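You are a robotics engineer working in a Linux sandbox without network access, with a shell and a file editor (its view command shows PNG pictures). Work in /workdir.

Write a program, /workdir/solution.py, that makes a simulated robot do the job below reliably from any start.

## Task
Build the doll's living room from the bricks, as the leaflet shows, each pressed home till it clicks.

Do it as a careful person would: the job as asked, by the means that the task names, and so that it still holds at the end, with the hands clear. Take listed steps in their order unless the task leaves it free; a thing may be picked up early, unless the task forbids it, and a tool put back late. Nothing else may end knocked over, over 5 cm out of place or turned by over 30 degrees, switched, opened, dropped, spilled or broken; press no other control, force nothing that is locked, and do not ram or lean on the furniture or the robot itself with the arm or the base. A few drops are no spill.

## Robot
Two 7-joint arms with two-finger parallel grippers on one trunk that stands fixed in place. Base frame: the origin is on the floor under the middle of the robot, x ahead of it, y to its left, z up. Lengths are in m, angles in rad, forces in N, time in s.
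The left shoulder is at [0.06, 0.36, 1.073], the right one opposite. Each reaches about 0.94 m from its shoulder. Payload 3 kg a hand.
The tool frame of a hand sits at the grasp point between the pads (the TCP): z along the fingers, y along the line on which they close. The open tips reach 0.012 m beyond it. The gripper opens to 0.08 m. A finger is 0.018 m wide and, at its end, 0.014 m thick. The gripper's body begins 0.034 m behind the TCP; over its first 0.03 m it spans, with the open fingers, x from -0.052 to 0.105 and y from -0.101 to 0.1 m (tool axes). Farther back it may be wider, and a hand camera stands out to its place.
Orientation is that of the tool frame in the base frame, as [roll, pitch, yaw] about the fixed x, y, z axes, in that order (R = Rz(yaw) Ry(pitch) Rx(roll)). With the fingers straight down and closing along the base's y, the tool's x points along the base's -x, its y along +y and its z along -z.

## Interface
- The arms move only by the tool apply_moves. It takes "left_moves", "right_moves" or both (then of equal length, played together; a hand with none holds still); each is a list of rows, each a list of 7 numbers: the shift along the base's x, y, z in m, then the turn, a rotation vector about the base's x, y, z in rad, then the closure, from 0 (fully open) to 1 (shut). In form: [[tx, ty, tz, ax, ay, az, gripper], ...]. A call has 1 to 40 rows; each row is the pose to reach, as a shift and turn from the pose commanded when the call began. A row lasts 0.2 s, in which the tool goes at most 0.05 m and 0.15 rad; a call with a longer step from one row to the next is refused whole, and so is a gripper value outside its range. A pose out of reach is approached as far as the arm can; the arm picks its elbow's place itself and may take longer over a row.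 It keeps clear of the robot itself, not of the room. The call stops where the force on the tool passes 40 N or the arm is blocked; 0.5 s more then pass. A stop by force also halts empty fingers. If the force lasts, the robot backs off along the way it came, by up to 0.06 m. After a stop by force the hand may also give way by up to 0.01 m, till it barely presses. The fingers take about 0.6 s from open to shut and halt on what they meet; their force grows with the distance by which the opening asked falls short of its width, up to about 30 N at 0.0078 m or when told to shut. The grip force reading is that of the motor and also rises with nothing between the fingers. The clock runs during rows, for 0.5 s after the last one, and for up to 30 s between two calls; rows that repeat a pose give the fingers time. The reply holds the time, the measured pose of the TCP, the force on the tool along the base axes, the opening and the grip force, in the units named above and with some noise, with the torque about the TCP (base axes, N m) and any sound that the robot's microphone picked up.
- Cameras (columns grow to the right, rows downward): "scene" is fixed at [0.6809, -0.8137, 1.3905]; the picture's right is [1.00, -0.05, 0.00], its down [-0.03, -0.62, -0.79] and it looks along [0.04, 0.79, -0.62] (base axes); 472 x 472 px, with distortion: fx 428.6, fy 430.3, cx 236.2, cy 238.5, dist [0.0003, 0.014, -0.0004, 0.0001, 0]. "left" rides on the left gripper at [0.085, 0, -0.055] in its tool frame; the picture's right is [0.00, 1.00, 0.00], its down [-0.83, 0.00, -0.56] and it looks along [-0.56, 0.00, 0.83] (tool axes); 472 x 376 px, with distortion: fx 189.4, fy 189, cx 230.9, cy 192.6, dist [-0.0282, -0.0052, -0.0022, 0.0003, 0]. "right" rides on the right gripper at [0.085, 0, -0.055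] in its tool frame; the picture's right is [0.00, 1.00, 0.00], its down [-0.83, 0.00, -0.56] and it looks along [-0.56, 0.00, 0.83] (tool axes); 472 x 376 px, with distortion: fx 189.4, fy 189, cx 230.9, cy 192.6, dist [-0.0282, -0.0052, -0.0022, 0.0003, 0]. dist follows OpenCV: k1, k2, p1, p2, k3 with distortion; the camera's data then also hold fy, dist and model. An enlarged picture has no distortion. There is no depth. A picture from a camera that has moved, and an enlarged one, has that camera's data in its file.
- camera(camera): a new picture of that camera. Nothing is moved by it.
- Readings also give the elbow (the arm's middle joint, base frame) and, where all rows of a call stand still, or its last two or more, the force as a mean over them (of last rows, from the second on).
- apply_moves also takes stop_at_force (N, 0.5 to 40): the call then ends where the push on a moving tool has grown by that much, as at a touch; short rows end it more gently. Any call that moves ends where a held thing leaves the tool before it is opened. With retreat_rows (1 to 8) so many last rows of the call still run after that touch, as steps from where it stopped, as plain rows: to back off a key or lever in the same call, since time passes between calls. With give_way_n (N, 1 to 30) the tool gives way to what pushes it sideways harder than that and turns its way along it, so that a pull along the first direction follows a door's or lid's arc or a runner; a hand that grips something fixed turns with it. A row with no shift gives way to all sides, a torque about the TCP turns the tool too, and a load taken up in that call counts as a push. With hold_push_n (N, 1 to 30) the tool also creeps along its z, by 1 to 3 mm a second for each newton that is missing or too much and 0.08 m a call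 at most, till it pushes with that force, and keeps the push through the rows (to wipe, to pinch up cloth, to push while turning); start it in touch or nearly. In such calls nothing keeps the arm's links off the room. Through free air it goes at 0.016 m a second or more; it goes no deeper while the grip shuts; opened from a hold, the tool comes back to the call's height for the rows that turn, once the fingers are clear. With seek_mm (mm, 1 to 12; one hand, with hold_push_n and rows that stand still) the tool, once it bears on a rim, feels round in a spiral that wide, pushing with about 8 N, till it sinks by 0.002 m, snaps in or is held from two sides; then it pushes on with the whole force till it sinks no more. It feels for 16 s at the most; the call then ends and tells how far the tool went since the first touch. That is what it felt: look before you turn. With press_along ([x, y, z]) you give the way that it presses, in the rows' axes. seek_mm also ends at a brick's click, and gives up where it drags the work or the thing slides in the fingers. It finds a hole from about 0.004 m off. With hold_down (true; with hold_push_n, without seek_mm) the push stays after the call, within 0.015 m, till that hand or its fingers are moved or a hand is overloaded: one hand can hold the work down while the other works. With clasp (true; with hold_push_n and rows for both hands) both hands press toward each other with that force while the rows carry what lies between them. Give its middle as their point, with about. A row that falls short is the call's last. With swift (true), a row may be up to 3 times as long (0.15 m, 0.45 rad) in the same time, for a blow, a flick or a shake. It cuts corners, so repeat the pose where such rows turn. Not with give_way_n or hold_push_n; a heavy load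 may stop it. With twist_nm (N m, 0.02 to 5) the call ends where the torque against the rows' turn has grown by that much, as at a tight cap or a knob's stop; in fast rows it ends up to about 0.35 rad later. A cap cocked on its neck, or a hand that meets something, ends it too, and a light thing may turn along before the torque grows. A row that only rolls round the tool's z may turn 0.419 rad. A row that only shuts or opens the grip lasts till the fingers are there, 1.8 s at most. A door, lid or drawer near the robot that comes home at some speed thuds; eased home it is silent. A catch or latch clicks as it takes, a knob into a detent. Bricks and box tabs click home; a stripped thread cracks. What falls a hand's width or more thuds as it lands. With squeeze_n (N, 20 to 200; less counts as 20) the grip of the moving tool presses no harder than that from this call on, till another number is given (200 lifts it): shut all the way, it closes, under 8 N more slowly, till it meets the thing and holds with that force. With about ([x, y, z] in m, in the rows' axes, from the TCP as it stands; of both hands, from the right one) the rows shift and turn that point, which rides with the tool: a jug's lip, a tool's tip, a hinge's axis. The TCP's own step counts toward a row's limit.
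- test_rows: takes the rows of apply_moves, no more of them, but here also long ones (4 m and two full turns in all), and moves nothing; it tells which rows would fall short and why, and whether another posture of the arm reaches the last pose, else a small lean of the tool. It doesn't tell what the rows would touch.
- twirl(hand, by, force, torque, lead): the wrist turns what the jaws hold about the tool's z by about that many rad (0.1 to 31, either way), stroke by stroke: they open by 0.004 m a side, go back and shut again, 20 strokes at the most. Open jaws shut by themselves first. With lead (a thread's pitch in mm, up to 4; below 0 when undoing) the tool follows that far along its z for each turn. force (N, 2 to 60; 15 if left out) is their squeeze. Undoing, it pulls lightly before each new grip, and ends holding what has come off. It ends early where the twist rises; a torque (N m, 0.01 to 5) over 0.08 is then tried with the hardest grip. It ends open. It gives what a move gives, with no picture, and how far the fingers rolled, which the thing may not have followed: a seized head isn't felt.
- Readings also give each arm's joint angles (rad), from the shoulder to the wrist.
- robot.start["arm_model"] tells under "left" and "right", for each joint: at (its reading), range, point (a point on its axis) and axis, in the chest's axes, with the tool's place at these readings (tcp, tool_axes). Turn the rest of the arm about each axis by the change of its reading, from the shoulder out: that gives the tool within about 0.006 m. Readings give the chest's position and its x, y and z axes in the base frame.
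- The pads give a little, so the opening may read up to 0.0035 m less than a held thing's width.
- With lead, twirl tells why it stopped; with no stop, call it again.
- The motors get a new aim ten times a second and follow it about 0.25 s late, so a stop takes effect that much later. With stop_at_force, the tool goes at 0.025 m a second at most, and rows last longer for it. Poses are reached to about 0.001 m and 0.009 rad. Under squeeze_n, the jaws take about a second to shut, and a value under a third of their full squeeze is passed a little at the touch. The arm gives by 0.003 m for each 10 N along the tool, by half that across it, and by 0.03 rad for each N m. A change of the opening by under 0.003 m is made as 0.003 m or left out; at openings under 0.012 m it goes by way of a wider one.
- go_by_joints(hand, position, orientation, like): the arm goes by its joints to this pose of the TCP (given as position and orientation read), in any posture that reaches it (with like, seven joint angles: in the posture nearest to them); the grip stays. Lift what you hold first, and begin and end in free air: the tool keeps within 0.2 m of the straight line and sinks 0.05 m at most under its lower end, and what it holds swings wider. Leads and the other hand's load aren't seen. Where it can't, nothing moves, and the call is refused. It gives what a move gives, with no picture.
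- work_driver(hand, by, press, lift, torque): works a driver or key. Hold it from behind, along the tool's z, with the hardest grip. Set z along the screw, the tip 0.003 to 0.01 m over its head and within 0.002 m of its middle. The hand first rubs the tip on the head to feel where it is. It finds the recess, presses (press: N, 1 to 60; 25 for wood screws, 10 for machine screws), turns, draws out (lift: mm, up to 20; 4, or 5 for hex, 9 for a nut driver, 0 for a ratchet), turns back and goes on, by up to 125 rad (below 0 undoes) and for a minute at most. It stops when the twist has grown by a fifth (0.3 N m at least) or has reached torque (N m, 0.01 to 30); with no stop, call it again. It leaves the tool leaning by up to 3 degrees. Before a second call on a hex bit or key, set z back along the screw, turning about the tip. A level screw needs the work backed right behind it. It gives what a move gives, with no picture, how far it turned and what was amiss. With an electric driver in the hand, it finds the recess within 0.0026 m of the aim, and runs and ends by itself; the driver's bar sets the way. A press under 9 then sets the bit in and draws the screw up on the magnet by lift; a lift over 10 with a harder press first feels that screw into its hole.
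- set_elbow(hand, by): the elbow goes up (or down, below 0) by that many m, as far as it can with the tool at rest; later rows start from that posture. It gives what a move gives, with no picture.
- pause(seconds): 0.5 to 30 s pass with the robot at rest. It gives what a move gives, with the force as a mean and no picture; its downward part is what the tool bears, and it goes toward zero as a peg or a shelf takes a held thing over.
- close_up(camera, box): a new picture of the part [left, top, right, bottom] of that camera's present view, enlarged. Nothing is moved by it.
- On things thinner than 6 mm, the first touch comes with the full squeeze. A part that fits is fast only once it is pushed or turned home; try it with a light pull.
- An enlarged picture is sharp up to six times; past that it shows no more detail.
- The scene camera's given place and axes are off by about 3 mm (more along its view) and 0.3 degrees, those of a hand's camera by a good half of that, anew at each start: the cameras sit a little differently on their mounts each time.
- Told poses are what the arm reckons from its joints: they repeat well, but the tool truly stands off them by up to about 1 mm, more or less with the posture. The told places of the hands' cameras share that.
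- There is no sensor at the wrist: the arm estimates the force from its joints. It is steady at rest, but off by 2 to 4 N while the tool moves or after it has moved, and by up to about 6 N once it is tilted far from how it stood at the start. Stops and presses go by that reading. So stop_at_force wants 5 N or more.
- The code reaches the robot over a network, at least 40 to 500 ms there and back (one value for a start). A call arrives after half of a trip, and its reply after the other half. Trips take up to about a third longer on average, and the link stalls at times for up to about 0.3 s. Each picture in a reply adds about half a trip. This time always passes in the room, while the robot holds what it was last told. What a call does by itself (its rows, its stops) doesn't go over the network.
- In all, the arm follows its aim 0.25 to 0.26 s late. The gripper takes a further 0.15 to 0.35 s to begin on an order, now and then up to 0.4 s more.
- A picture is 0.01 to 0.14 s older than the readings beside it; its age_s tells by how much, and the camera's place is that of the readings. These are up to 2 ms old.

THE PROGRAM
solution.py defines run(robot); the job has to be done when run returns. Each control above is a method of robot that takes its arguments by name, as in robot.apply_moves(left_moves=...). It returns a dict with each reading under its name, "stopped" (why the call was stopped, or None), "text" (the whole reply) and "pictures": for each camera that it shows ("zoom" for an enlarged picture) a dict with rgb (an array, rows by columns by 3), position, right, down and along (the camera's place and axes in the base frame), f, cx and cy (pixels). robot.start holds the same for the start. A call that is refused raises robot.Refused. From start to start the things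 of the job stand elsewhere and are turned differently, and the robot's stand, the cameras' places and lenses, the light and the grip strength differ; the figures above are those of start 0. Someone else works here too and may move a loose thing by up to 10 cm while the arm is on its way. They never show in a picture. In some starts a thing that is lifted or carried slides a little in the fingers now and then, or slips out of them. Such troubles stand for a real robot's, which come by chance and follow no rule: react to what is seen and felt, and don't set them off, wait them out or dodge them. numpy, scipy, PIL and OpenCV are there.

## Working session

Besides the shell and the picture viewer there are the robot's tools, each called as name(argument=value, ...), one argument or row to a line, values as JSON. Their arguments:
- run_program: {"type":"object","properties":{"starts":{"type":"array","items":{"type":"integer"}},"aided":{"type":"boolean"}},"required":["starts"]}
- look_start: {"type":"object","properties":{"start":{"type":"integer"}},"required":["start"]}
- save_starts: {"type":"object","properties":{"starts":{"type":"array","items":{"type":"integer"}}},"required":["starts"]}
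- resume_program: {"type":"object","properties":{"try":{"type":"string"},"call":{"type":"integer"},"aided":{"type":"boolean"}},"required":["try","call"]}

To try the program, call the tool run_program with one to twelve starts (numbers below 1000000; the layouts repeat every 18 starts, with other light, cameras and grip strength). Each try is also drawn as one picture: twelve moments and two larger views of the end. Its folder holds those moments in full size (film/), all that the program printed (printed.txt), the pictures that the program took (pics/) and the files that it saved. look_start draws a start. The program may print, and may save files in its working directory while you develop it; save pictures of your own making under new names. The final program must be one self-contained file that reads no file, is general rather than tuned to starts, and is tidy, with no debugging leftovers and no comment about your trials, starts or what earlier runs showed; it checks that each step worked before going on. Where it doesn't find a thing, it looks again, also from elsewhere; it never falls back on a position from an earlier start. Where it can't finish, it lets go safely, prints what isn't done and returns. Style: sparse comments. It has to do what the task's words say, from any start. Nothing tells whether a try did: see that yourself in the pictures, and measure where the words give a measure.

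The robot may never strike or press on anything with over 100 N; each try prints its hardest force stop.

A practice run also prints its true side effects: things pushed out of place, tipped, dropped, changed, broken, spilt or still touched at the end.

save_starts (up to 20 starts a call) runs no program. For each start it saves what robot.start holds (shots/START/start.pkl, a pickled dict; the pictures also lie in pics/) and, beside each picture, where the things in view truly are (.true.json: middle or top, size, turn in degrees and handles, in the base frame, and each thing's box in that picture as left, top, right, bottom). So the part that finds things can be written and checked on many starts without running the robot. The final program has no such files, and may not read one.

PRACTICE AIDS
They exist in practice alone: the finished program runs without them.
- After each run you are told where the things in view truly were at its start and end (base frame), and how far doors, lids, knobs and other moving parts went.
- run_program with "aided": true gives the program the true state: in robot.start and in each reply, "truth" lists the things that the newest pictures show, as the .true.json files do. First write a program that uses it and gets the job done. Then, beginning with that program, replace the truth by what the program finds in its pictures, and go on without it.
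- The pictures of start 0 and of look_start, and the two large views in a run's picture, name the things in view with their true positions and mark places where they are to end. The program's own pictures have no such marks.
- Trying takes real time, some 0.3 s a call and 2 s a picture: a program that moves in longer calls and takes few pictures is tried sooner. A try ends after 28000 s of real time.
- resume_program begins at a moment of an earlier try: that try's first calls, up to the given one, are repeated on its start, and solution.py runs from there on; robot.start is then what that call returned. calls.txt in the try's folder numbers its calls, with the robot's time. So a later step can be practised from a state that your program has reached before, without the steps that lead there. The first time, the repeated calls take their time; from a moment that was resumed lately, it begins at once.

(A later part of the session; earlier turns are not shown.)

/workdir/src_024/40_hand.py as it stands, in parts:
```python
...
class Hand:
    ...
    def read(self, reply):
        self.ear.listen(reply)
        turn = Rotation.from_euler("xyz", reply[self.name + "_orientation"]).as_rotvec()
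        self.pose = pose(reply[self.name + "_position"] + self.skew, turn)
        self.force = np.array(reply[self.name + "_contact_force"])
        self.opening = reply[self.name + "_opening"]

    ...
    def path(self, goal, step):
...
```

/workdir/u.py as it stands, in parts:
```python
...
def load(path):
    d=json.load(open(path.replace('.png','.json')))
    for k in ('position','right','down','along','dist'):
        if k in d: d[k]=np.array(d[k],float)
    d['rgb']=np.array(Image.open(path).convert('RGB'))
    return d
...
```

```bash
cd /workdir && cat src/40_hand.py; cat src/10_geometry.py
```

```text
TIP = 0.012
FULL_GAP = 0.08
LENS_AT = (0.085, 0, -0.055)
GIVE_UP, GIVE_OUT = 0.00064, 0.00013
DOWN = pose(turn=(0, np.pi, 0))

# A finger as three boxes: inner and outer face from the pad, start and length along the tool, half width.
FINGER = ((0.0003, 0.014, -0.007, 0.019, 0.009), (0.008, 0.022, -0.02, 0.015, 0.01), (0.014, 0.03, -0.04, 0.022, 0.011))


class Setback(Exception):
    """A step went wrong and has to be tried anew."""


def hand_solids(tool, gap):
    """The fingers and the underside of the gripper's body."""
    fingers = [Solid(tool @ pose((0, side * (gap + inner + outer) / 2, z)),
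                     np.array([half, (outer - inner) / 2]), length, False)
               for side in (-1, 1) for inner, outer, z, length, half in FINGER]
    return fingers + [Solid(tool @ pose((-0.01, 0, -0.064)), np.array([0.04, 0.1]), 0.03, False)]


def hand_points(tool, gap):
    fingers = [carry(s.frame, at_height(grid(s.half, 0.005), share * s.height))
               for s in hand_solids(tool, gap)[:-1] for share in (0.4, 0.7, 1)]
    body = grid((0.0785, 0.101), 0.008) + [0.0265, 0]
    return np.vstack(fingers + [carry(tool, at_height(body, -0.034)), carry(tool, at_height(body[::3], -0.064))])


def distances(points, solids):
    """How near each point comes to the solids when it is brought straight down to where it is."""
    least = np.ones(len(points))
    for solid in solids:
        p = (points - solid.frame[:3, 3]) @ solid.frame[:3, :3]
        out = np.linalg.norm(p[:, :2], axis=1, keepdims=True) if solid.round else np.abs(p[:, :2])
        least = np.minimum(least, np.maximum((out - solid.half).max(1), p[:, 2] - solid.height))
    return least


def clearance(points, solids):
    return distances(points, solids).min()


def upright(position, heading):
    return level(position, heading) @ DOWN


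def raised(T, height):
    return shifted(T, (0, 0, max(height - T[2, 3], 0)))


class Ear:
    """Counts the pieces that are fast: one more for each click, one less for each pop."""

    def __init__(self):
        self.fast = 0

    def listen(self, reply):
        heard = " ".join(line for line in reply["text"].splitlines() if line.startswith("heard"))
        self.fast += heard.count("click") - heard.count("pop")


class Hand:
    """One arm with its gripper and camera."""

    def __init__(self, robot, name, ear):
        self.robot, self.name, self.ear = robot, name, ear
        self.side = 1 if name == "left" else -1
        self.shoulder = np.array(robot.start["chest position"]) + [0.06, 0.36 * self.side, 0]
        self.skew = np.zeros(3)
        self.read(robot.start)
        self.aim, self.gap = self.pose, FULL_GAP
        self.lens = View(robot.start["pictures"][name])
        self.mount = pose(LENS_AT, turn_of(inverse(self.pose) @ self.lens.told))
        self.fix, self.lift = np.eye(4), 0.0
        self.balance = mat_colour(self.lens)
        self.load = None

    def read(self, reply):
        self.ear.listen(reply)
        turn = Rotation.from_euler("xyz", reply[self.name + "_orientation"]).as_rotvec()
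        self.pose = pose(reply[self.name + "_position"] + self.skew, turn)
        self.force = np.array(reply[self.name + "_contact_force"])
        self.opening = reply[self.name + "_opening"]

    def here(self):
        """The measured place with the turn last asked for; chasing the measured turn makes the wrist hunt."""
        astray = np.linalg.norm(turn_of(self.pose @ inverse(self.aim))) > 0.02
        return pose(self.pose[:3, 3], turn_of(self.pose if astray else self.aim))

    def mid_heading(self, T):
        """The heading at which the last joint is in the middle of its range."""
        x, y = T[:2, 3] - self.shoulder[:2]
        return np.arctan2(y, x) - self.side * np.pi / 4

    def heading(self, T):
        return self.mid_heading(T) + wrap(yaw_of(T @ DOWN) - self.mid_heading(T))

    def slack(self, T):
        """How much farther the arm could stretch at this pose."""
        along = T[:3, 2]
        out = T[:3, 3] - 0.207 * along - self.shoulder
        across = out - (out @ along) * along
        return 0.707 - np.linalg.norm(out - 0.088 * across / np.linalg.norm(across))

    def reaches(self, T):
        return self.slack(T) > 0 and abs(self.heading(T) - self.mid_heading(T)) < 2.75

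    def within_reach(self, T):
        back = np.append(self.shoulder[:2] - T[:2, 3], 0)
        return shifted(T, back / np.linalg.norm(back) * max(-1.1 * self.slack(T), 0))

    def path(self, goal, step):
        ends = np.array([[*T[:3, 3], self.heading(T), *turn_of(level((0, 0, 0), -self.heading(T)) @ T @ DOWN)]
                         for T in (self.aim, goal)])
        way = ends[1] - ends[0]
        need = max(np.linalg.norm(way[:3]) / step, (abs(way[3]) + np.linalg.norm(way[4:])) / 0.14)
        count = int(need) + (3 if need > 1 else 1)
        pace = np.minimum(np.minimum(np.arange(count), np.arange(count)[::-1]) + 1, 2.5)
        stations = ends[0] + np.outer(pace.cumsum() / pace.sum(), way)
        return [level(q[:3], q[3]) @ pose(turn=q[4:]) @ DOWN for q in stations]

    def play(self, poses, **options):
        closure = 1 - self.gap / FULL_GAP
        rows = [[*(T[:3, 3] - self.aim[:3, 3]), *turn_of(T @ inverse(self.aim)), closure] for T in poses]
        reply = self.robot.apply_moves(**{self.name + "_moves": np.array(rows).tolist()}, **options)
        self.read(reply)
        self.aim = self.pose if reply["stopped"] else poses[-1]
        return reply["stopped"]

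    def move(self, goal, step=0.04, **options):
        """Goes straight to goal; false if a touch that was asked for ended the move."""
        poses, stopped = self.path(goal, step), None
        while poses and not stopped:
            stopped, poses = self.play(poses[:20], **options), poses[20:]
        self.aim = self.here()
        if stopped and not ("stop_at_force" in options and "asked" in stopped):
            raise Setback(stopped)
        return not stopped

    def rise(self, height):
        if self.pose[2, 3] < height - 0.005:
            self.move(raised(self.aim, height), 0.02)

    def travel(self, goal, height):
        """Goes to goal, keeping at least this high on the way across."""
        self.rise(height)
        above = raised(goal, height)
        if min(map(self.slack, self.path(above, 0.04))) < min(self.slack(self.aim), self.slack(above), 0) - 0.003:
            for T in (self.aim, above):
                self.move(self.within_reach(upright(T[:3, 3], self.heading(T))))
        self.move(above)
        if apart(self.pose, above) > 0.02:
            raise Setback("the arm falls short")
        if goal[2, 3] < height - 0.003:
            self.move(goal, 0.02)

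    def feel(self, goal):
        """Goes slowly toward goal; true if something was touched before."""
        return not self.move(goal, 0.005, stop_at_force=7)

    def nudge(self, shift, yaw=0.0, step=0.002):
        self.move(level(self.aim[:3, 3] + shift, yaw) @ pose(turn=turn_of(self.aim)), step)

    def set_gap(self, gap):
        self.gap = min(gap, FULL_GAP)
        self.play([self.aim] * 3)
        self.aim = self.here()

    def press(self, lead, most):
        """Goes down by lead, pushes harder and harder till it clicks, and eases off; true if the push made it sink."""
        fast, rest, start = self.ear.fast, self.force[2], self.aim
        out = start[:2, 3] - self.shoulder[:2]
        give = np.append(GIVE_OUT * out / np.linalg.norm(out), GIVE_UP)
        stopped = lead > 0 and self.play(self.path(shifted(start, (0, 0, -lead)), 0.002))
        touch = self.pose[2, 3]
        while not stopped and self.ear.fast == fast and start[2, 3] - self.aim[2, 3] < 0.04:
            missing = most - (self.force[2] - rest)
            if missing < 2:
                break
            stopped = self.play(self.path(shifted(self.aim, -min(missing, 8) * give), 0.002))
        sank = touch - self.pose[2, 3] > 0.0006
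        if not stopped:
            self.move(self.here(), 0.004)
        return sank

    def seek(self):
        """Feels round for the studs with the held piece; true if it has found them."""
        before = self.pose[2, 3]
        stopped = self.play([self.aim] * 3, seek_mm=2.5, hold_push_n=18, press_along=[0, 0, -1])
        self.aim = self.pose
        return before - self.pose[2, 3] > 0.0008 or "sank" in (stopped or "")

    def look(self, point=None, half=0.06):
        """A picture, enlarged to this half width around point if one is given."""
        if point is None:
            reply = self.robot.camera(camera=self.name)
        else:
            seen = carry(self.lens.told @ inverse(self.pose @ self.mount), point)
            size = self.lens.size * min(half / self.lens.pixel_size(seen) / self.lens.size[0], 0.5)
            middle = np.clip(self.lens.project(seen), size, self.lens.size - size)
            reply = self.robot.close_up(camera=self.name, box=[int(v) for v in (*(middle - size), *(middle + size))])
        self.ear.listen(reply)
        view = View(reply["pictures"][self.name if point is None else "zoom"], self.fix, self.lift)
        tool = view.told @ inverse(self.mount)
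        self.skew = self.skew + tool[:3, 3] - self.pose[:3, 3]
        self.pose = tool
        self.aim = self.here()
        return view

    def adjust(self, fix, lift):
        self.fix, self.lift = fix, self.lift + lift
        self.skew = self.skew + (0, 0, lift)
        self.pose, self.aim = (shifted(T, (0, 0, lift)) for T in (self.pose, self.aim))

    def cover(self):
        return hand_solids(self.pose, self.opening)
"""Builds the doll's living room from loose bricks on the studded base plate."""
import contextlib
import functools
import itertools
from collections import namedtuple

import cv2
import numpy as np
from scipy import ndimage
from scipy.optimize import least_squares
from scipy.spatial.distance import cdist
from scipy.spatial.transform import Rotation

PITCH = 0.016
BRICK, FLAT = 0.0192, 0.0064
STUD_H, STUD_R, HOLE_R = 0.0042, 0.0046, 0.00283
WALL, PLAY, BEVEL = 0.003, 0.0002, 0.0004

Kind = namedtuple("Kind", "name colour nx ny height studs round")
BASE = Kind("base plate", "beige", 8, 12, FLAT, True, False)
SEAT = Kind("red 2x3 brick", "red", 3, 2, BRICK, True, False)
BACK = Kind("red 1x4 brick", "red", 1, 4, BRICK, True, False)
BLUE_TILE = Kind("blue tile", "blue", 2, 2, FLAT, False, False)
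WHITE_TILE = Kind("white tile", "white", 2, 2, FLAT, False, False)
LEG = Kind("white 2x2 brick", "white", 2, 2, BRICK, True, False)
POT = Kind("brown 2x2 brick", "brown", 2, 2, BRICK, True, False)
TOP = Kind("orange 2x6 plate", "orange", 2, 6, FLAT, True, False)
STEM = Kind("green round brick", "green", 2, 2, BRICK, True, True)
FLOWER = Kind("pink round plate", "pink", 2, 2, FLAT, True, True)
LOOSE_KINDS = (SEAT, BACK, BLUE_TILE, WHITE_TILE, LEG, POT, TOP, STEM, FLOWER)

# The leaflet: step, piece, its first row (from the front), its first column (from the left), bricks under it.
LEAFLET = (
    (2, SEAT, 5, 4, 0), (2, SEAT, 5, 6, 0),
    (3, SEAT, 5, 8, 0), (3, SEAT, 5, 2, 0),
    (4, SEAT, 5, 0, 0), (4, SEAT, 5, 10, 0),
    (5, WHITE_TILE, 5, 4, 1), (5, WHITE_TILE, 5, 6, 1), (5, BLUE_TILE, 5, 8, 1), (5, BLUE_TILE, 5, 2, 1),
    (6, BACK, 7, 6, 1), (6, BACK, 7, 2, 1),
    (7, SEAT, 5, 0, 1), (7, SEAT, 5, 10, 1),
    (8, POT, 0, 10, 0), (8, LEG, 1, 6, 0), (8, LEG, 1, 2, 0),
    (9, TOP, 1, 2, 1), (9, STEM, 0, 10, 1),
    (10, FLOWER, 0, 10, 2),
)


def pose(position=(0, 0, 0), turn=(0, 0, 0)):
    T = np.eye(4)
    T[:3, :3] = Rotation.from_rotvec(turn).as_matrix()
    T[:3, 3] = position
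    return T


def level(position, yaw=0.0):
    return pose(position, (0, 0, yaw))


def inverse(T):
    return np.linalg.inv(T)


def carry(T, points):
    return np.asarray(points, float) @ T[:3, :3].T + T[:3, 3]


def shifted(T, by):
    return pose(by) @ T


def turn_of(T):
    return Rotation.from_matrix(T[:3, :3]).as_rotvec()


def yaw_of(T):
    return np.arctan2(T[1, 0] - T[0, 1], T[0, 0] + T[1, 1])


def tilt_of(T):
    return np.arccos(np.clip(T[2, 2], -1, 1))


def apart(A, B):
    return np.linalg.norm(A[:2, 3] - B[:2, 3])


def wrap(angle, period=2 * np.pi):
    return (angle + period / 2) % period - period / 2


def alike(a, b):
    """Whether two kinds can be mistaken for each other from afar."""
    return (a.colour, a.nx, a.ny) == (b.colour, b.nx, b.ny)


def alone(kind):
    return [(kind, np.eye(4))]


def half_size(kind):
    return np.array([kind.nx, kind.ny]) * PITCH / 2 - PLAY


def full_height(kind):
    return kind.height + STUD_H * kind.studs


def stud_centres(kind):
    if not kind.studs:
        return np.zeros((0, 2))
    grid = itertools.product(np.arange(kind.nx) - (kind.nx - 1) / 2, np.arange(kind.ny) - (kind.ny - 1) / 2)
    return PITCH * np.array(list(grid))


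def underside_rings(kind):
    """Centre and radius of the rim, pins or tubes that show from below."""
    if kind.round:
        return [(np.zeros(2), half_size(kind)[0] - WALL)]
    centres = stud_centres(kind._replace(nx=max(kind.nx - 1, 1), ny=kind.ny - 1, studs=True))
    return list(itertools.product(centres, (0.0031,) if kind.nx == 1 else (0.0047, 0.0065)))


def circle(n):
    a = (np.arange(n) + 0.5) * 2 * np.pi / n
    return np.stack([np.cos(a), np.sin(a)], 1)


def at_height(xy, z):
    return np.column_stack([xy, np.broadcast_to(z, len(xy))])


def outline(kind):
    if kind.round:
        return circle(24) * half_size(kind)
    return half_size(kind) * [[1, 1], [-1, 1], [-1, -1], [1, -1]]


def hull_points(kind):
    rims = (stud_centres(kind)[:, None] + STUD_R * circle(8)).reshape(-1, 2)
    return np.vstack([at_height(outline(kind), 0), at_height(outline(kind), kind.height),
                      at_height(rims, full_height(kind))])


# A solid is an upright box, or a cylinder of radius half[0], standing on the origin of its frame.
Solid = namedtuple("Solid", "frame half height round")


def solids_of(kind, T, studs=True):
    found = [Solid(T, half_size(kind), kind.height, kind.round)]
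    for x, y in stud_centres(kind) if studs else ():
        frame = T.copy()
        frame[:3, 3] = carry(T, (x, y, kind.height))
        found.append(Solid(frame, np.array([STUD_R, STUD_R]), STUD_H, True))
    return found


def hidden(points, eye, solids, shrink=0.0002):
    """Which points lie inside or behind one of the solids."""
    out = np.zeros(len(points), bool)
    for solid in solids:
        R, origin = solid.frame[:3, :3], solid.frame[:3, 3]
        e = (eye - origin) @ R
        d = (points - eye) @ R
        d[np.abs(d) < 1e-9] = 1e-9
        high = np.append(solid.half - shrink, solid.height - shrink)
        low = np.append(-high[:2], -shrink)
        t0, t1 = (low - e) / d, (high - e) / d
        enter, leave = np.minimum(t0, t1).max(1), np.maximum(t0, t1).min(1)
        if solid.round:
            a, b = (d[:, :2] ** 2).sum(1), d[:, :2] @ e[:2]
            root = np.sqrt(np.maximum(b * b - a * (e[:2] @ e[:2] - high[0] ** 2), 0))
            enter, leave = np.maximum(enter, (-b - root) / a), np.minimum(leave, (-b + root) / a)
        out |= (enter < leave) & (enter < 1) & (leave > 0)
    return out
```

View /workdir/v/a.png

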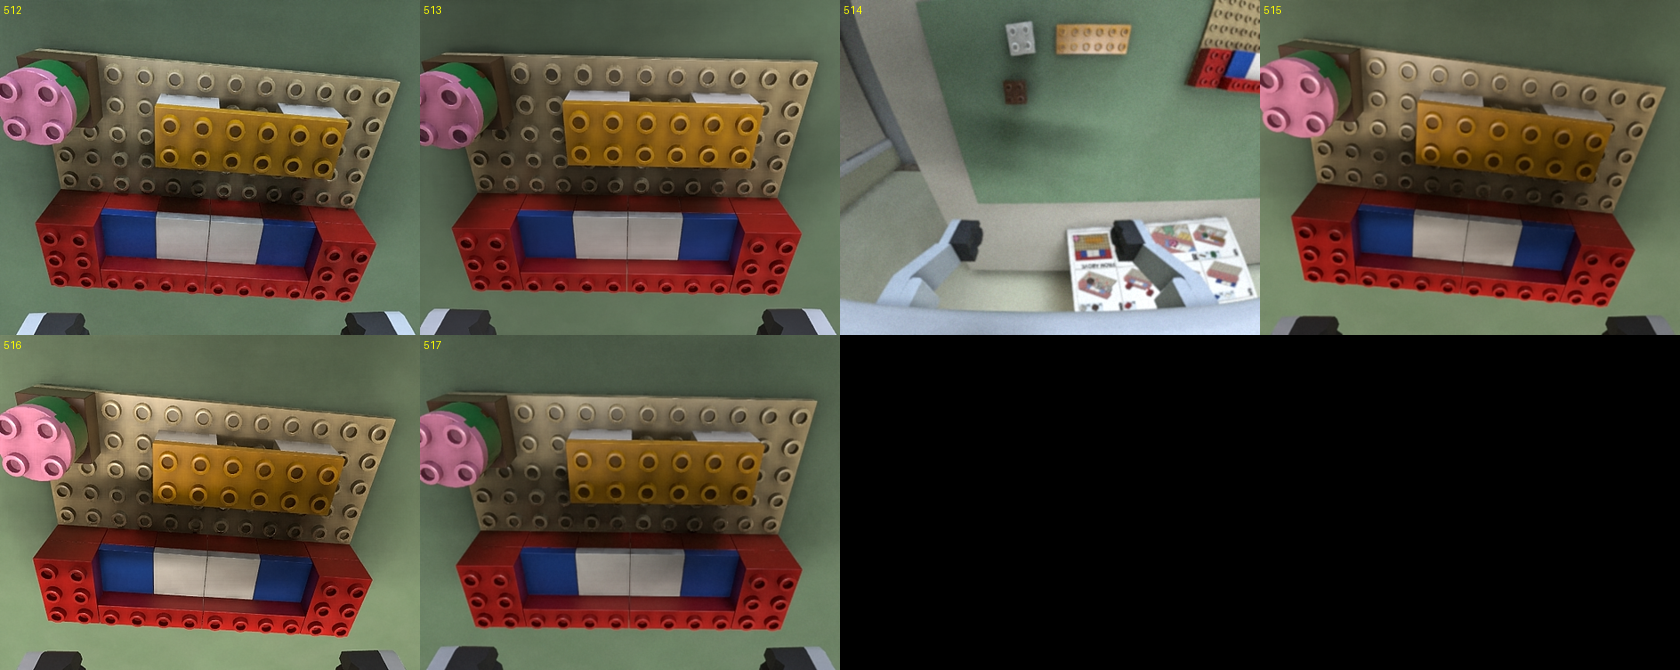

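```bash
cd /workdir && sed -n 304,446p src/60_job.py
```

```text
            sharp = scene.scan(hand, hand.look())
            there = [piece for piece in scene.loose if alike(piece.kind, kind) and near(piece, [grasp.piece], 0.03)]
            if not there:
                raise Setback(f"the {kind.name} is no longer there")
            piece = min(there, key=lambda piece: apart(piece.T, grasp.piece.T))
            if not near(piece, sharp, 0.001):
                continue
            if piece.kind != kind:
                self.ruled_out.append(piece)
                raise Setback(f"that is no {kind.name}")
            grasp = self.best_grasp(hand, piece)
            if grasp is None:
                raise Setback(f"the {kind.name} can't be gripped")
            if np.linalg.norm(turn_of(grasp.tool @ inverse(hand.pose))) < 0.35:
                self.take(grasp)
                scene.forget(*piece)
                return grasp
        scene.forget(*piece)
        scene.strays.append(Piece(kind, piece.T))
        raise Setback(f"the {kind.name} is not seen plainly")

    def take(self, grasp, give=0.004):
        hand, (kind, T) = grasp.hand, grasp.piece
        hand.gap = grasp.gap
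        top = max(carry(T, hull_points(kind))[:, 2].max(), T[2, 3] + BRICK + STUD_H)
        hand.move(raised(grasp.tool, top + TIP + 0.008), 0.02)
        self.close_on(grasp, give)

    def close_on(self, grasp, give):
        """Goes the last bit and shuts; the piece may measure so much less than the grasp's width."""
        hand, (kind, T) = grasp.hand, grasp.piece
        if hand.feel(grasp.tool):
            if (inverse(grasp.tool) @ hand.pose)[2, 3] < -0.002:
                raise Setback("the fingers met something on the way")
            hand.nudge(-0.001 * grasp.tool[:3, 2])
        hand.set_gap(0)
        if not -give < hand.opening - grasp.width < 0.003:
            hand.set_gap(grasp.gap)
            raise Setback(f"the grip on the {kind.name} missed")
        held = inverse(hand.here()) @ T
        hand.load = Load(kind, shifted(held, (0, -carry(held, (0, 0, kind.height / 2))[1], 0)), hand.opening)

    def release(self, hand):
        hand.set_gap(hand.load.width + 0.0085)
        hand.load = None

    def free_spot(self, hand):
        """The tool's pose at a roomy place nearby where its load can be put down and, if possible, taken up well."""
        scene, (kind, held, width) = self.scene, hand.load
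        laid, others, size = laying(held), scene.built() + scene.lying(), half_size(kind).mean()
        points = np.vstack([carry(laid @ held, hull_points(kind)), hand_points(laid, width + 0.01) - (0, 0, 0.001)])
        laid = shifted(laid, (0, 0, -points[:, 2].min()))
        leans = (BACK_LEANS[0], LEANS[-1]) if tilt_of(laid @ held) > 0.3 else (0,)
        next_grips = [tips_at((0, 0, 0), 0, lean) for lean in leans]
        spots = grid((0.36, 0.6, 0), 0.012) + (*hand.pose[:2, 3], scene.floor)
        insets = np.array([scene.inset(spot) for spot in spots]) - half_size(kind).max()
        rooms = np.minimum.reduce([insets + 0.01, distances(spots, scene.lying()) - size,
                                   (distances(spots, scene.built()) - size) / 2.5])
        options = []
        for turn in spread(np.pi, np.pi / 4):
            facing = level((0, 0, 0), hand.heading(hand.aim) + turn)
            for spot, room in zip(spots[rooms > 0.005], rooms[rooms > 0.005]):
                place = shifted(facing, spot)
                cramped = any(hand.slack(place @ grip) < 0.008 for grip in next_grips)
                options.append((apart(place, hand.pose) + 15 * max(0.03 - room, 0) + 0.06 * abs(turn) + cramped, place))
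        shadow = carry(laid @ held, skin(kind, 0.008)[0]) * (1, 1, 0)
        for _, place in sorted(options, key=lambda option: option[0]):
            if (hand.reaches(place @ laid) and clearance(carry(place, shadow), others) > 0.006
                    and clearance(hand_points(place @ laid, width + 0.01), others) > 0.004):
                return place @ laid
        raise Setback("there is no free place on the mat")

    def put_down(self, hand, sure=True):
        """Lays the held piece on the mat; unless it is sure to stand there, it is listed as a stray."""
        for _ in range(3):
            self.travel(hand, self.free_spot(hand), 0.02)
            view = hand.look()
            self.scene.see_load(hand, view)
            self.scene.scan(hand, view)
            tool = self.free_spot(hand)
            if apart(tool, hand.pose) < 0.03 and abs(hand.heading(tool) - hand.heading(hand.pose)) < 0.1:
                break
        self.travel(hand, tool, 0)
        hand.feel(shifted(tool, (0, 0, -0.002)))
        if hand.pose[2, 3] > tool[2, 3] + 0.006:
            raise Setback("the place on the mat is not free")
        (self.scene.loose if sure else self.scene.strays).append(Piece(hand.load.kind, tool @ hand.load.T))
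        self.release(hand)
        hand.rise(self.safe_height(hand))

    def clear_away(self, pieces):
        """Carries one of these pieces to a free place."""
        grasp = min(self.grasps(pieces), key=lambda grasp: grasp.cost, default=None)
        if grasp is None:
            raise Setback("what is in the way can't be gripped")
        self.pick(grasp.piece.kind, grasp)
        self.put_down(grasp.hand)

    def fetch(self, kind, seat):
        """Returns a hand that holds the piece upright and can reach its seat."""
        for _ in range(4):
            grasp = self.choose(kind, seat)
            if grasp.final:
                self.make_reachable(grasp.hand, kind, seat)
            if self.pick(kind, grasp).final and grasp.final:
                return grasp.hand
            self.put_down(grasp.hand)
        raise Setback(f"the {kind.name} can't be gripped upright")

    # Getting back a piece that has gone astray

    def whereabouts(self, stray):
        """Places to look: where a picture shows the piece's colour unaccounted for, and where it was last."""
        scene, last, tried = self.scene, stray.T[:3, 3], []
        self.active.rise(scene.floor + 0.15)
        for hand, view in itertools.chain([(self.active, self.active.look())], self.look_outs(self.hands)):
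            scene.see_plate(hand, view)
            for place in (scene.plan(hand, view).strangest(stray.kind.colour, scene.known(), last), last):
                if place is not None and all(np.linalg.norm((place - other)[:2]) > 0.025 for other in tried):
                    tried.append(place)
                    yield place

    def locate(self, kind, place):
        """The piece as it lies near place, seen from three sides; None if it isn't there."""
        scene, hand = self.scene, self.hands[0 if place[1] > 0.04 * -self.active.side else 1]
        hunt = Hunt(kind, place, scene.known(), scene.floor)
        hand.gap = FULL_GAP
        headings = np.array([0, -np.pi / 2, -np.pi]) * hand.side
        for heading in sorted(headings, reverse=hand.heading(hand.aim) > headings[1]):
            self.travel(hand, hand.within_reach(upright(hunt.place + (0, 0, 0.13), heading)))
            view = hand.look(hunt.place + (0, 0, BRICK), 0.12)
            scene.align(hand, view)
            hunt.add(view, scene.plan(hand, view), hand.cover())
        T, score, worth = hunt.find()
        sunk = max(scene.floor - carry(T, hull_points(kind))[:, 2].min(), 0)
        return Piece(kind, shifted(T, (0, 0, sunk))) if score > 0.45 and worth > 0.1 else None

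    def any_grasp(self, piece):
        """The best grasp of a piece in any pose that leaves the fingers room, if there is one."""
        scene, options = self.scene, pinches(piece)
        others = [solid for solid in scene.built() + scene.lying() if apart(solid.frame, piece.T) < 0.3]
        hands = sorted(self.hands, key=lambda hand: hand is not self.active)
        grasps = []
```

```bash
cd /workdir && ls runs/025_start514/pics | wc -l; ls runs/025_start514/pics | head -8; ls runs/025_start514/film; python3 - <<'E'
import json,glob,os
fs=sorted(glob.glob('runs/025_start514/pics/*.json'))
print(open(fs[5]).read()[:800])
E
awk '$2>600 && $2<760' runs/025_start514/calls.txt | tr '\n' ';'; cat src/50_scene.py
```

```text
632
000_left.json
000_left.png
000_right.json
000_right.png
000_scene.json
000_scene.png
005_left.json
005_left.png
00_0s.png
01_59s.png
02_104s.png
03_200s.png
04_344s.png
05_531s.png
06_779s.png
07_966s.png
08_1192s.png
09_1555s.png
10_1919s.png
11_2295s.png
{"position": [0.6354, -0.2594, 1.0272], "right": [-0.001, 1.0, -0.0016], "down": [0.8267, 0.0017, 0.5626], "along": [0.5626, -0.0007, -0.8267], "f": 189.4, "cx": 230.9, "cy": 192.6, "fy": 189.0, "dist": [-0.0282, -0.0052, -0.0022, 0.0003, 0], "model": "radial", "age_s": 0.034}
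300 600.3 s apply_moves;301 602.1 s apply_moves;302 603.6 s apply_moves;303 605.2 s apply_moves;304 607.0 s apply_moves;305 607.2 s close_up;306 611.5 s apply_moves;307 611.7 s camera;308 614.4 s apply_moves;309 616.7 s apply_moves;310 618.4 s apply_moves;311 620.2 s apply_moves;312 623.7 s apply_moves;313 624.0 s close_up;314 625.5 s apply_moves;315 627.3 s apply_moves;316 627.5 s close_up;317 629.0 s apply_moves;318 629.2 s close_up;319 630.8 s apply_moves;320 631.0 s close_up;321 632.6 s apply_moves;322 632.8 s close_up;323 634.4 s apply_moves;324 634.6 s close_up;325 636.2 s apply_moves;326 636.4 s close_up;327 638.6 s apply_moves;328 640.3 s apply_moves;329 642.1 s apply_moves;330 644.0 s apply_moves;331 661.3 s apply_moves;332 663.3 s apply_moves;333 664.8 s apply_moves;334 665.0 s close_up;335 667.6 s apply_moves;336 669.1 s apply_moves;337 670.9 s apply_moves;338 672.6 s apply_moves;339 674.4 s apply_moves;340 675.9 s apply_moves;341 677.5 s apply_moves;342 679.4 s apply_moves;343 679.7 s close_up;344 682.7 s apply_moves;345 683.0 s camera;346 686.1 s apply_moves;347 688.2 s apply_moves;348 690.0 s apply_moves;349 691.7 s apply_moves;350 694.3 s apply_moves;351 694.5 s close_up;352 696.1 s apply_moves;353 697.9 s apply_moves;354 698.1 s close_up;355 699.5 s apply_moves;356 699.8 s close_up;357 701.8 s apply_moves;358 703.6 s apply_moves;359 705.3 s apply_moves;360 706.9 s apply_moves;361 708.6 s apply_moves;362 710.2 s apply_moves;363 710.4 s close_up;364 714.5 s apply_moves;365 714.7 s camera;366 717.8 s apply_moves;367 720.0 s apply_moves;368 721.7 s apply_moves;369 723.7 s apply_moves;370 725.5 s apply_moves;371 727.2 s apply_moves;372 728.8 s apply_moves;373 730.3 s apply_moves;374 730.5 s camera;375 732.5 s camera;376 737.1 s apply_moves;377 737.3 s close_up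;378 742.1 s apply_moves;379 742.4 s close_up;380 747.2 s apply_moves;381 747.4 s close_up;382 758.3 s apply_moves;

TABLE_GUESS = 0.75
LOOK_OUTS = ((0.72, 0.26), (0.7, 0.08), (0.72, 0.44), (0.56, 0.26), (0.8, 0.3))

# How far a fit may stray from its guess, in x, y, z, roll, pitch and yaw.
ON_MAT = (0.01, 0.01, 0.001, 0.003, 0.003, 0.3)
FREE = (0.01, 0.01, 0.01, 0.02, 0.02, 0.1)
BESIDE = (0.003, 0.003, 0.0003, 0.02, 0.02, 0.02)
ON_STUDS = (0.002, 0.002, 0.004, 0.05, 0.05, 0.05)
IN_GRIP = (0.002, 0.002, 0.0015, 0.004, 0.004, 0.05)
SLID = (0.002, 0.01, 0.01, 0.3, 0.01, 0.05)


def near(piece, others, within):
    return any(apart(piece.T, other.T) < within for other in others)


def block(kind, T):
    return Solid(T, half_size(kind), full_height(kind), kind.round)


class Scene:
    """What is known of the mat, the model on its plate and the loose pieces."""

    def __init__(self):
        self.floor = TABLE_GUESS
        self.plate = None
        self.parts = alone(BASE)
        self.loose = []
        self.strays = []
        self.mat = np.zeros((0, 2))

    def on_floor(self, T):
        return level((*T[:2, 3], self.floor), yaw_of(T))

    def top(self):
        heights = [frame[2, 3] + full_height(kind) for kind, frame in self.parts]
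        return self.floor + max(BRICK + STUD_H, *heights) + 0.04 * bool(self.strays)

    def known(self):
        return [Piece(kind, self.plate @ frame) for kind, frame in self.parts] + self.loose

    def built(self, plate=None):
        return [block(kind, (self.plate if plate is None else plate) @ frame) for kind, frame in self.parts]

    def topmost(self):
        """The built pieces whose middle nothing stands on."""
        solids = self.built(np.eye(4))
        return [(kind, frame) for kind, frame in self.parts[1:]
                if clearance(carry(frame, [(0, 0, full_height(kind) + 0.001)]), solids) > 0]

    def lying(self, but=None):
        return [block(piece.kind, piece.T) for piece in self.loose if piece is not but]

    def forget(self, kind, T):
        self.loose = [piece for piece in self.loose if piece.kind != kind or apart(piece.T, T) > 0.014]

    def inset(self, xy):
        """How far a point lies inside the mat's edge."""
        return cv2.pointPolygonTest(self.mat.astype(np.float32), (float(xy[0]), float(xy[1])), True)

    def over_plate(self, T):
        return (np.abs((inverse(self.plate) @ T)[:2, 3]) < half_size(BASE) + 0.008).all()

    def cover(self, hand):
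        return hand.cover() + (solids_of(hand.load.kind, hand.pose @ hand.load.T) if hand.load else [])

    def colours(self, hand, view):
        return seen_colours(view, hand.balance, self.cover(hand))

    def plan(self, hand, view):
        return Plan(view, *self.colours(hand, view), self.floor, self.mat if len(self.mat) else None)

    def track_plate(self, hand, view, guess, sigma=ON_MAT, shift=0.007, yaw=0.05, least=0.5):
        """Finds the plate near guess; false if the picture's edges or colours don't bear that out."""
        rise = 0.004 * (sigma is FREE)
        T, score = fit(view, self.parts, self.on_floor(guess), sigma, (shift, shift, rise), yaw, cover=self.cover(hand))
        if score < least or colour_misfit(view, self.colours(hand, view)[0], self.parts, T) > 0.02:
            return False
        self.plate = T
        return True

    def spot_plate(self, hand, view):
        """Finds the plate anywhere in a wide picture."""
        plan = self.plan(hand, view)
        if self.plate is None:
            guess = plan.bare_plate()
            if guess is None:
                return False
            self.floor = guess[2, 3]
            if self.track_plate(hand, view, guess, FREE):
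                self.floor = self.plate[2, 3]
            return self.plate is not None
        guess, share = plan.model(self.parts)
        return share > 0.3 and self.track_plate(hand, view, guess, FREE)

    def see_plate(self, hand, view):
        return (self.plate is not None and self.track_plate(hand, view, self.plate)) or self.spot_plate(hand, view)

    def align(self, hand, view):
        """Corrects a picture's place so that the plate, if it shows, lies where it is known to be."""
        known = self.plate
        if self.track_plate(hand, view, known):
            view.frame, self.plate = known @ inverse(self.plate) @ view.frame, known

    def identify(self, hand, view, piece):
        """The piece as its edges show it, and how well they do."""
        kinds, tries = [kind for kind in LOOSE_KINDS if alike(kind, piece.kind)], []
        for kind in kinds:
            ray = view.eye - carry(piece.T, (0, 0, piece.kind.height))
            guess = self.on_floor(shifted(piece.T, ray * (kind.height - piece.kind.height) / ray[2]))
            yaw = np.pi / 4 if kind.nx == kind.ny else 0.3
            T, score = fit(view, alone(kind), guess, ON_MAT, (0.012, 0.012, 0), yaw, cover=hand.cover())
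            if len(kinds) > 1 and not kind.studs:
                score *= blankness(view, kind, T) ** 2
            if not kind.studs:
                overturned = T @ pose((0, 0, FLAT), (np.pi, 0, 0))
                score *= fit(view, alone(kind), overturned, ON_MAT, cover=hand.cover())[1] < 0.8
            tries.append((Piece(kind, T), score))
        return max(tries, key=lambda t: t[1])

    def scan(self, hand, view):
        """Brings the list of loose pieces up to date from a wide picture; returns those seen sharply."""
        plan = self.plan(hand, view)
        plan.erase(self.parts, self.plate)
        sharp, vague, kept = [], [], []
        astray = {stray.kind.colour for stray in self.strays}
        for coarse in plan.pieces():
            new = not near(coarse, self.loose, 0.015)
            if new and coarse.kind.colour in astray:
                continue
            piece, score = self.identify(hand, view, coarse)
            likely = self.inset(coarse.T[:2, 3]) > 0 and not self.over_plate(coarse.T)
            if score > (0.6 if likely else 0.75):
                sharp.append(piece)
            elif likely and not (new and astray):
                vague.append(piece if score > 0.4 else coarse)
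        for old in self.loose:
            if near(old, sharp, 0.02):
                continue
            in_view = plan.sees(old.T[:2, 3], np.linalg.norm(half_size(old.kind)) + 0.015)
            if near(old, vague, 0.03) or near(old, self.strays, 0.15) or not in_view:
                kept.append(old)
            else:
                piece, score = self.identify(hand, view, old)
                sharp += [piece] * int(score > 0.65 and not near(piece, sharp, 0.02))
        self.loose = sharp + kept + [piece for piece in vague if not near(piece, kept, 0.03)]
        return sharp

    def widen_mat(self, hand, view):
        seen = Plan(view, *self.colours(hand, view), self.floor).mat_outline()
        if len(seen):
            self.mat = cv2.convexHull(np.vstack([self.mat, seen]).astype(np.float32))[:, 0].astype(float)

    def see_shift(self, hand, piece):
        """How far beside its known place a piece in any pose shows from here."""
        view, place = hand.look(piece.T[:3, 3], 0.1), pose(piece.T[:3, 3])
        parts = [(piece.kind, inverse(place) @ piece.T)]
        T, score = fit(view, parts, place, BESIDE, (0.003, 0.003, 0), cover=hand.cover() + self.built())
        return (T - place)[:3, 3] * (score > 0.6)

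    def see_load(self, hand, view):
        """Measures how the held piece sits in the fingers; false if it isn't seen there."""
        kind = hand.load.kind
        cover = hand.cover() + self.built()
        guess = hand.pose @ hand.load.T
        T, score = fit(view, alone(kind), guess, SLID, (0.001, 0.003, 0.002), 0.02, cover=cover)
        if score < 0.75:
            wide = fit(view, alone(kind), guess, SLID, (0.001, 0.012, 0.01), roll=0.45, cover=cover)
            T, score = max((T, score), wide, key=lambda t: t[1])
        moved = inverse(guess) @ T
        if abs(turn_of(moved)[0]) < 0.03:
            # One picture tells distance poorly, so unless the piece has slid what was known counts too.
            start, slid = pose(T[:3, 3], turn_of(guess)), np.linalg.norm(moved[:3, 3]) > 0.003
            T, score = fit(view, alone(kind), start, IN_GRIP, cover=cover, prior=start if slid else guess)
        if score < 0.55:
            return False
        hand.load = hand.load._replace(T=inverse(hand.pose) @ T)
        return True

    def unseen_parts(self, hand, view):
        """The built pieces that should show in this picture and don't."""
        edges = Edges(view, self.parts, self.plate, hand.cover())
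        found = np.bincount(edges.owners, edges.agreement(self.plate), len(self.parts))
        due = np.bincount(edges.owners, edges.weights, len(self.parts))
        return [kind for (kind, _), a, b in zip(self.parts, found, due) if b > 20 and a < 0.35 * b]

    def see_seat(self, hand, kind, frame):
        """The pose, relative to its seat, of a piece that has been let go there; None if it isn't seen."""
        seat = self.plate @ frame
        view = hand.look(carry(seat, (0, 0, kind.height / 2)), 0.075)
        T, score = fit(view, self.parts, self.on_floor(self.plate), ON_MAT, (0.005, 0.005, 0), 0.04,
                       cover=hand.cover() + solids_of(kind, seat))
        if score < 0.7:
            raise Setback("the base plate is not seen plainly")
        self.plate, seat = T, T @ frame
        cover = hand.cover() + self.built()
        T, score = fit(view, alone(kind), seat, ON_STUDS, (0.006, 0.006, 0.005), 0.05, cover=cover)
        return inverse(seat) @ T if score > 0.62 else None
```

```bash
cd /workdir && python3 - <<'E'
import json,glob,os,cv2,numpy as np
d='runs/025_start514/pics/'
fs=sorted(glob.glob(d+'*.png'),key=lambda f:int(os.path.basename(f).split('_')[0]))
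sel=[f for f in fs if 360<=int(os.path.basename(f).split('_')[0])<=385]
ims=[]
for f in sel:
    j=json.load(open(f[:-4]+'.json'))
    print(os.path.basename(f),j['position'],j['right'])
    im=cv2.imread(f); im=cv2.resize(im,(472,376)); cv2.putText(im,os.path.basename(f),(4,16),0,0.5,(0,255,255),1); ims.append(im)
while len(ims)%3: ims.append(np.zeros_like(ims[0]))
cv2.imwrite('v/b.png',np.vstack([np.hstack(ims[i:i+3]) for i in range(0,len(ims),3)]))
E
```

```text
361_zoom.png [0.7139, 0.1454, 0.8485] [1.0, -0.0007, 0.0035]
363_zoom.png [0.7152, 0.1453, 0.8485] [0.9998, -0.018, 0.0033]
365_zoom.png [0.7149, 0.1437, 0.8484] [0.9998, -0.0183, 0.0031]
367_zoom.png [0.715, 0.1452, 0.8487] [0.9998, -0.0181, 0.0036]
369_zoom.png [0.7149, 0.1439, 0.8482] [0.9998, -0.0182, 0.0035]
371_zoom.png [0.7155, 0.1446, 0.8482] [0.9998, -0.018, 0.0034]
380_zoom.png [0.7117, 0.1423, 0.8675] [0.9999, -0.0146, 0.0002]
```

View /workdir/v/b.png

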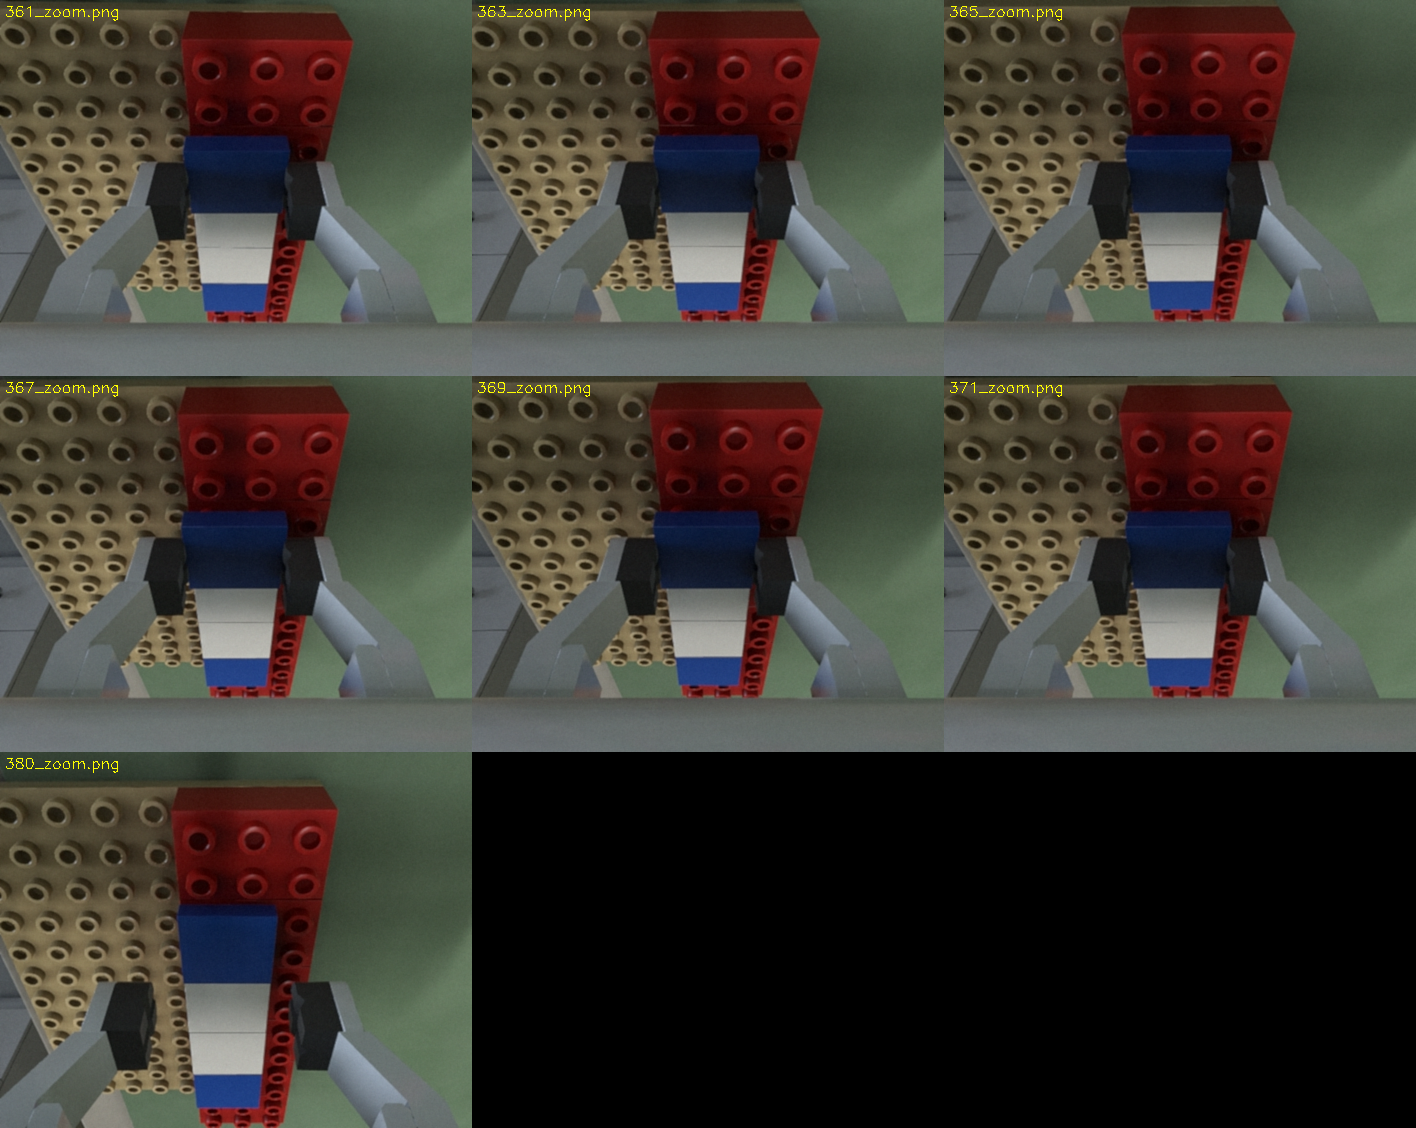

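```bash
cd /workdir && cat > sheet.py <<'E'
import json,glob,os,cv2,numpy as np,sys
d=sys.argv[1]+'/pics/'; a,b=int(sys.argv[2]),int(sys.argv[3])
fs=sorted(glob.glob(d+'*.png'),key=lambda f:int(os.path.basename(f).split('_')[0]))
sel=[f for f in fs if a<=int(os.path.basename(f).split('_')[0])<=b]
ims=[]
for f in sel:
    j=json.load(open(f[:-4]+'.json'))
    print(os.path.basename(f),j['position'],j['right'])
    im=cv2.imread(f); im=cv2.resize(im,(472,376)); cv2.putText(im,os.path.basename(f),(4,16),0,0.5,(0,255,255),1); ims.append(im)
while len(ims)%3: ims.append(np.zeros_like(ims[0]))
cv2.imwrite('v/b.png',np.vstack([np.hstack(ims[i:i+3]) for i in range(0,len(ims),3)]))
E
python3 sheet.py runs/025_start514 408 448
```

```text
410_zoom.png [0.7365, 0.0606, 0.8783] [1.0, -0.0057, -0.0078]
412_left.png [0.6643, 0.399, 0.8774] [0.9992, 0.0391, -0.0097]
421_left.png [0.705, 0.2507, 0.9525] [1.0, 0.0072, -0.0058]
422_left.png [0.7051, 0.2507, 0.9525] [1.0, 0.0072, -0.0057]
425_zoom.png [0.6202, 0.1657, 0.9331] [-0.0029, 1.0, 0.0015]
427_zoom.png [0.7052, 0.2518, 0.9325] [1.0, 0.0016, 0.0033]
429_zoom.png [0.7904, 0.1661, 0.9323] [-0.0007, -1.0, 0.0032]
432_left.png [0.6352, 0.2601, 1.0329] [-0.0015, 1.0, 0.0014]
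435_right.png [0.6348, -0.2594, 1.0316] [-0.002, 1.0, -0.0022]
438_left.png [0.6151, 0.0795, 1.0332] [-0.0003, 1.0, 0.0012]
442_right.png [0.6148, -0.0795, 1.0313] [-0.0028, 1.0, -0.0024]
445_left.png [0.6347, 0.4398, 1.0325] [-0.0004, 1.0, 0.0013]
448_right.png [0.6356, -0.4402, 1.0303] [-0.0028, 1.0, -0.0023]
```

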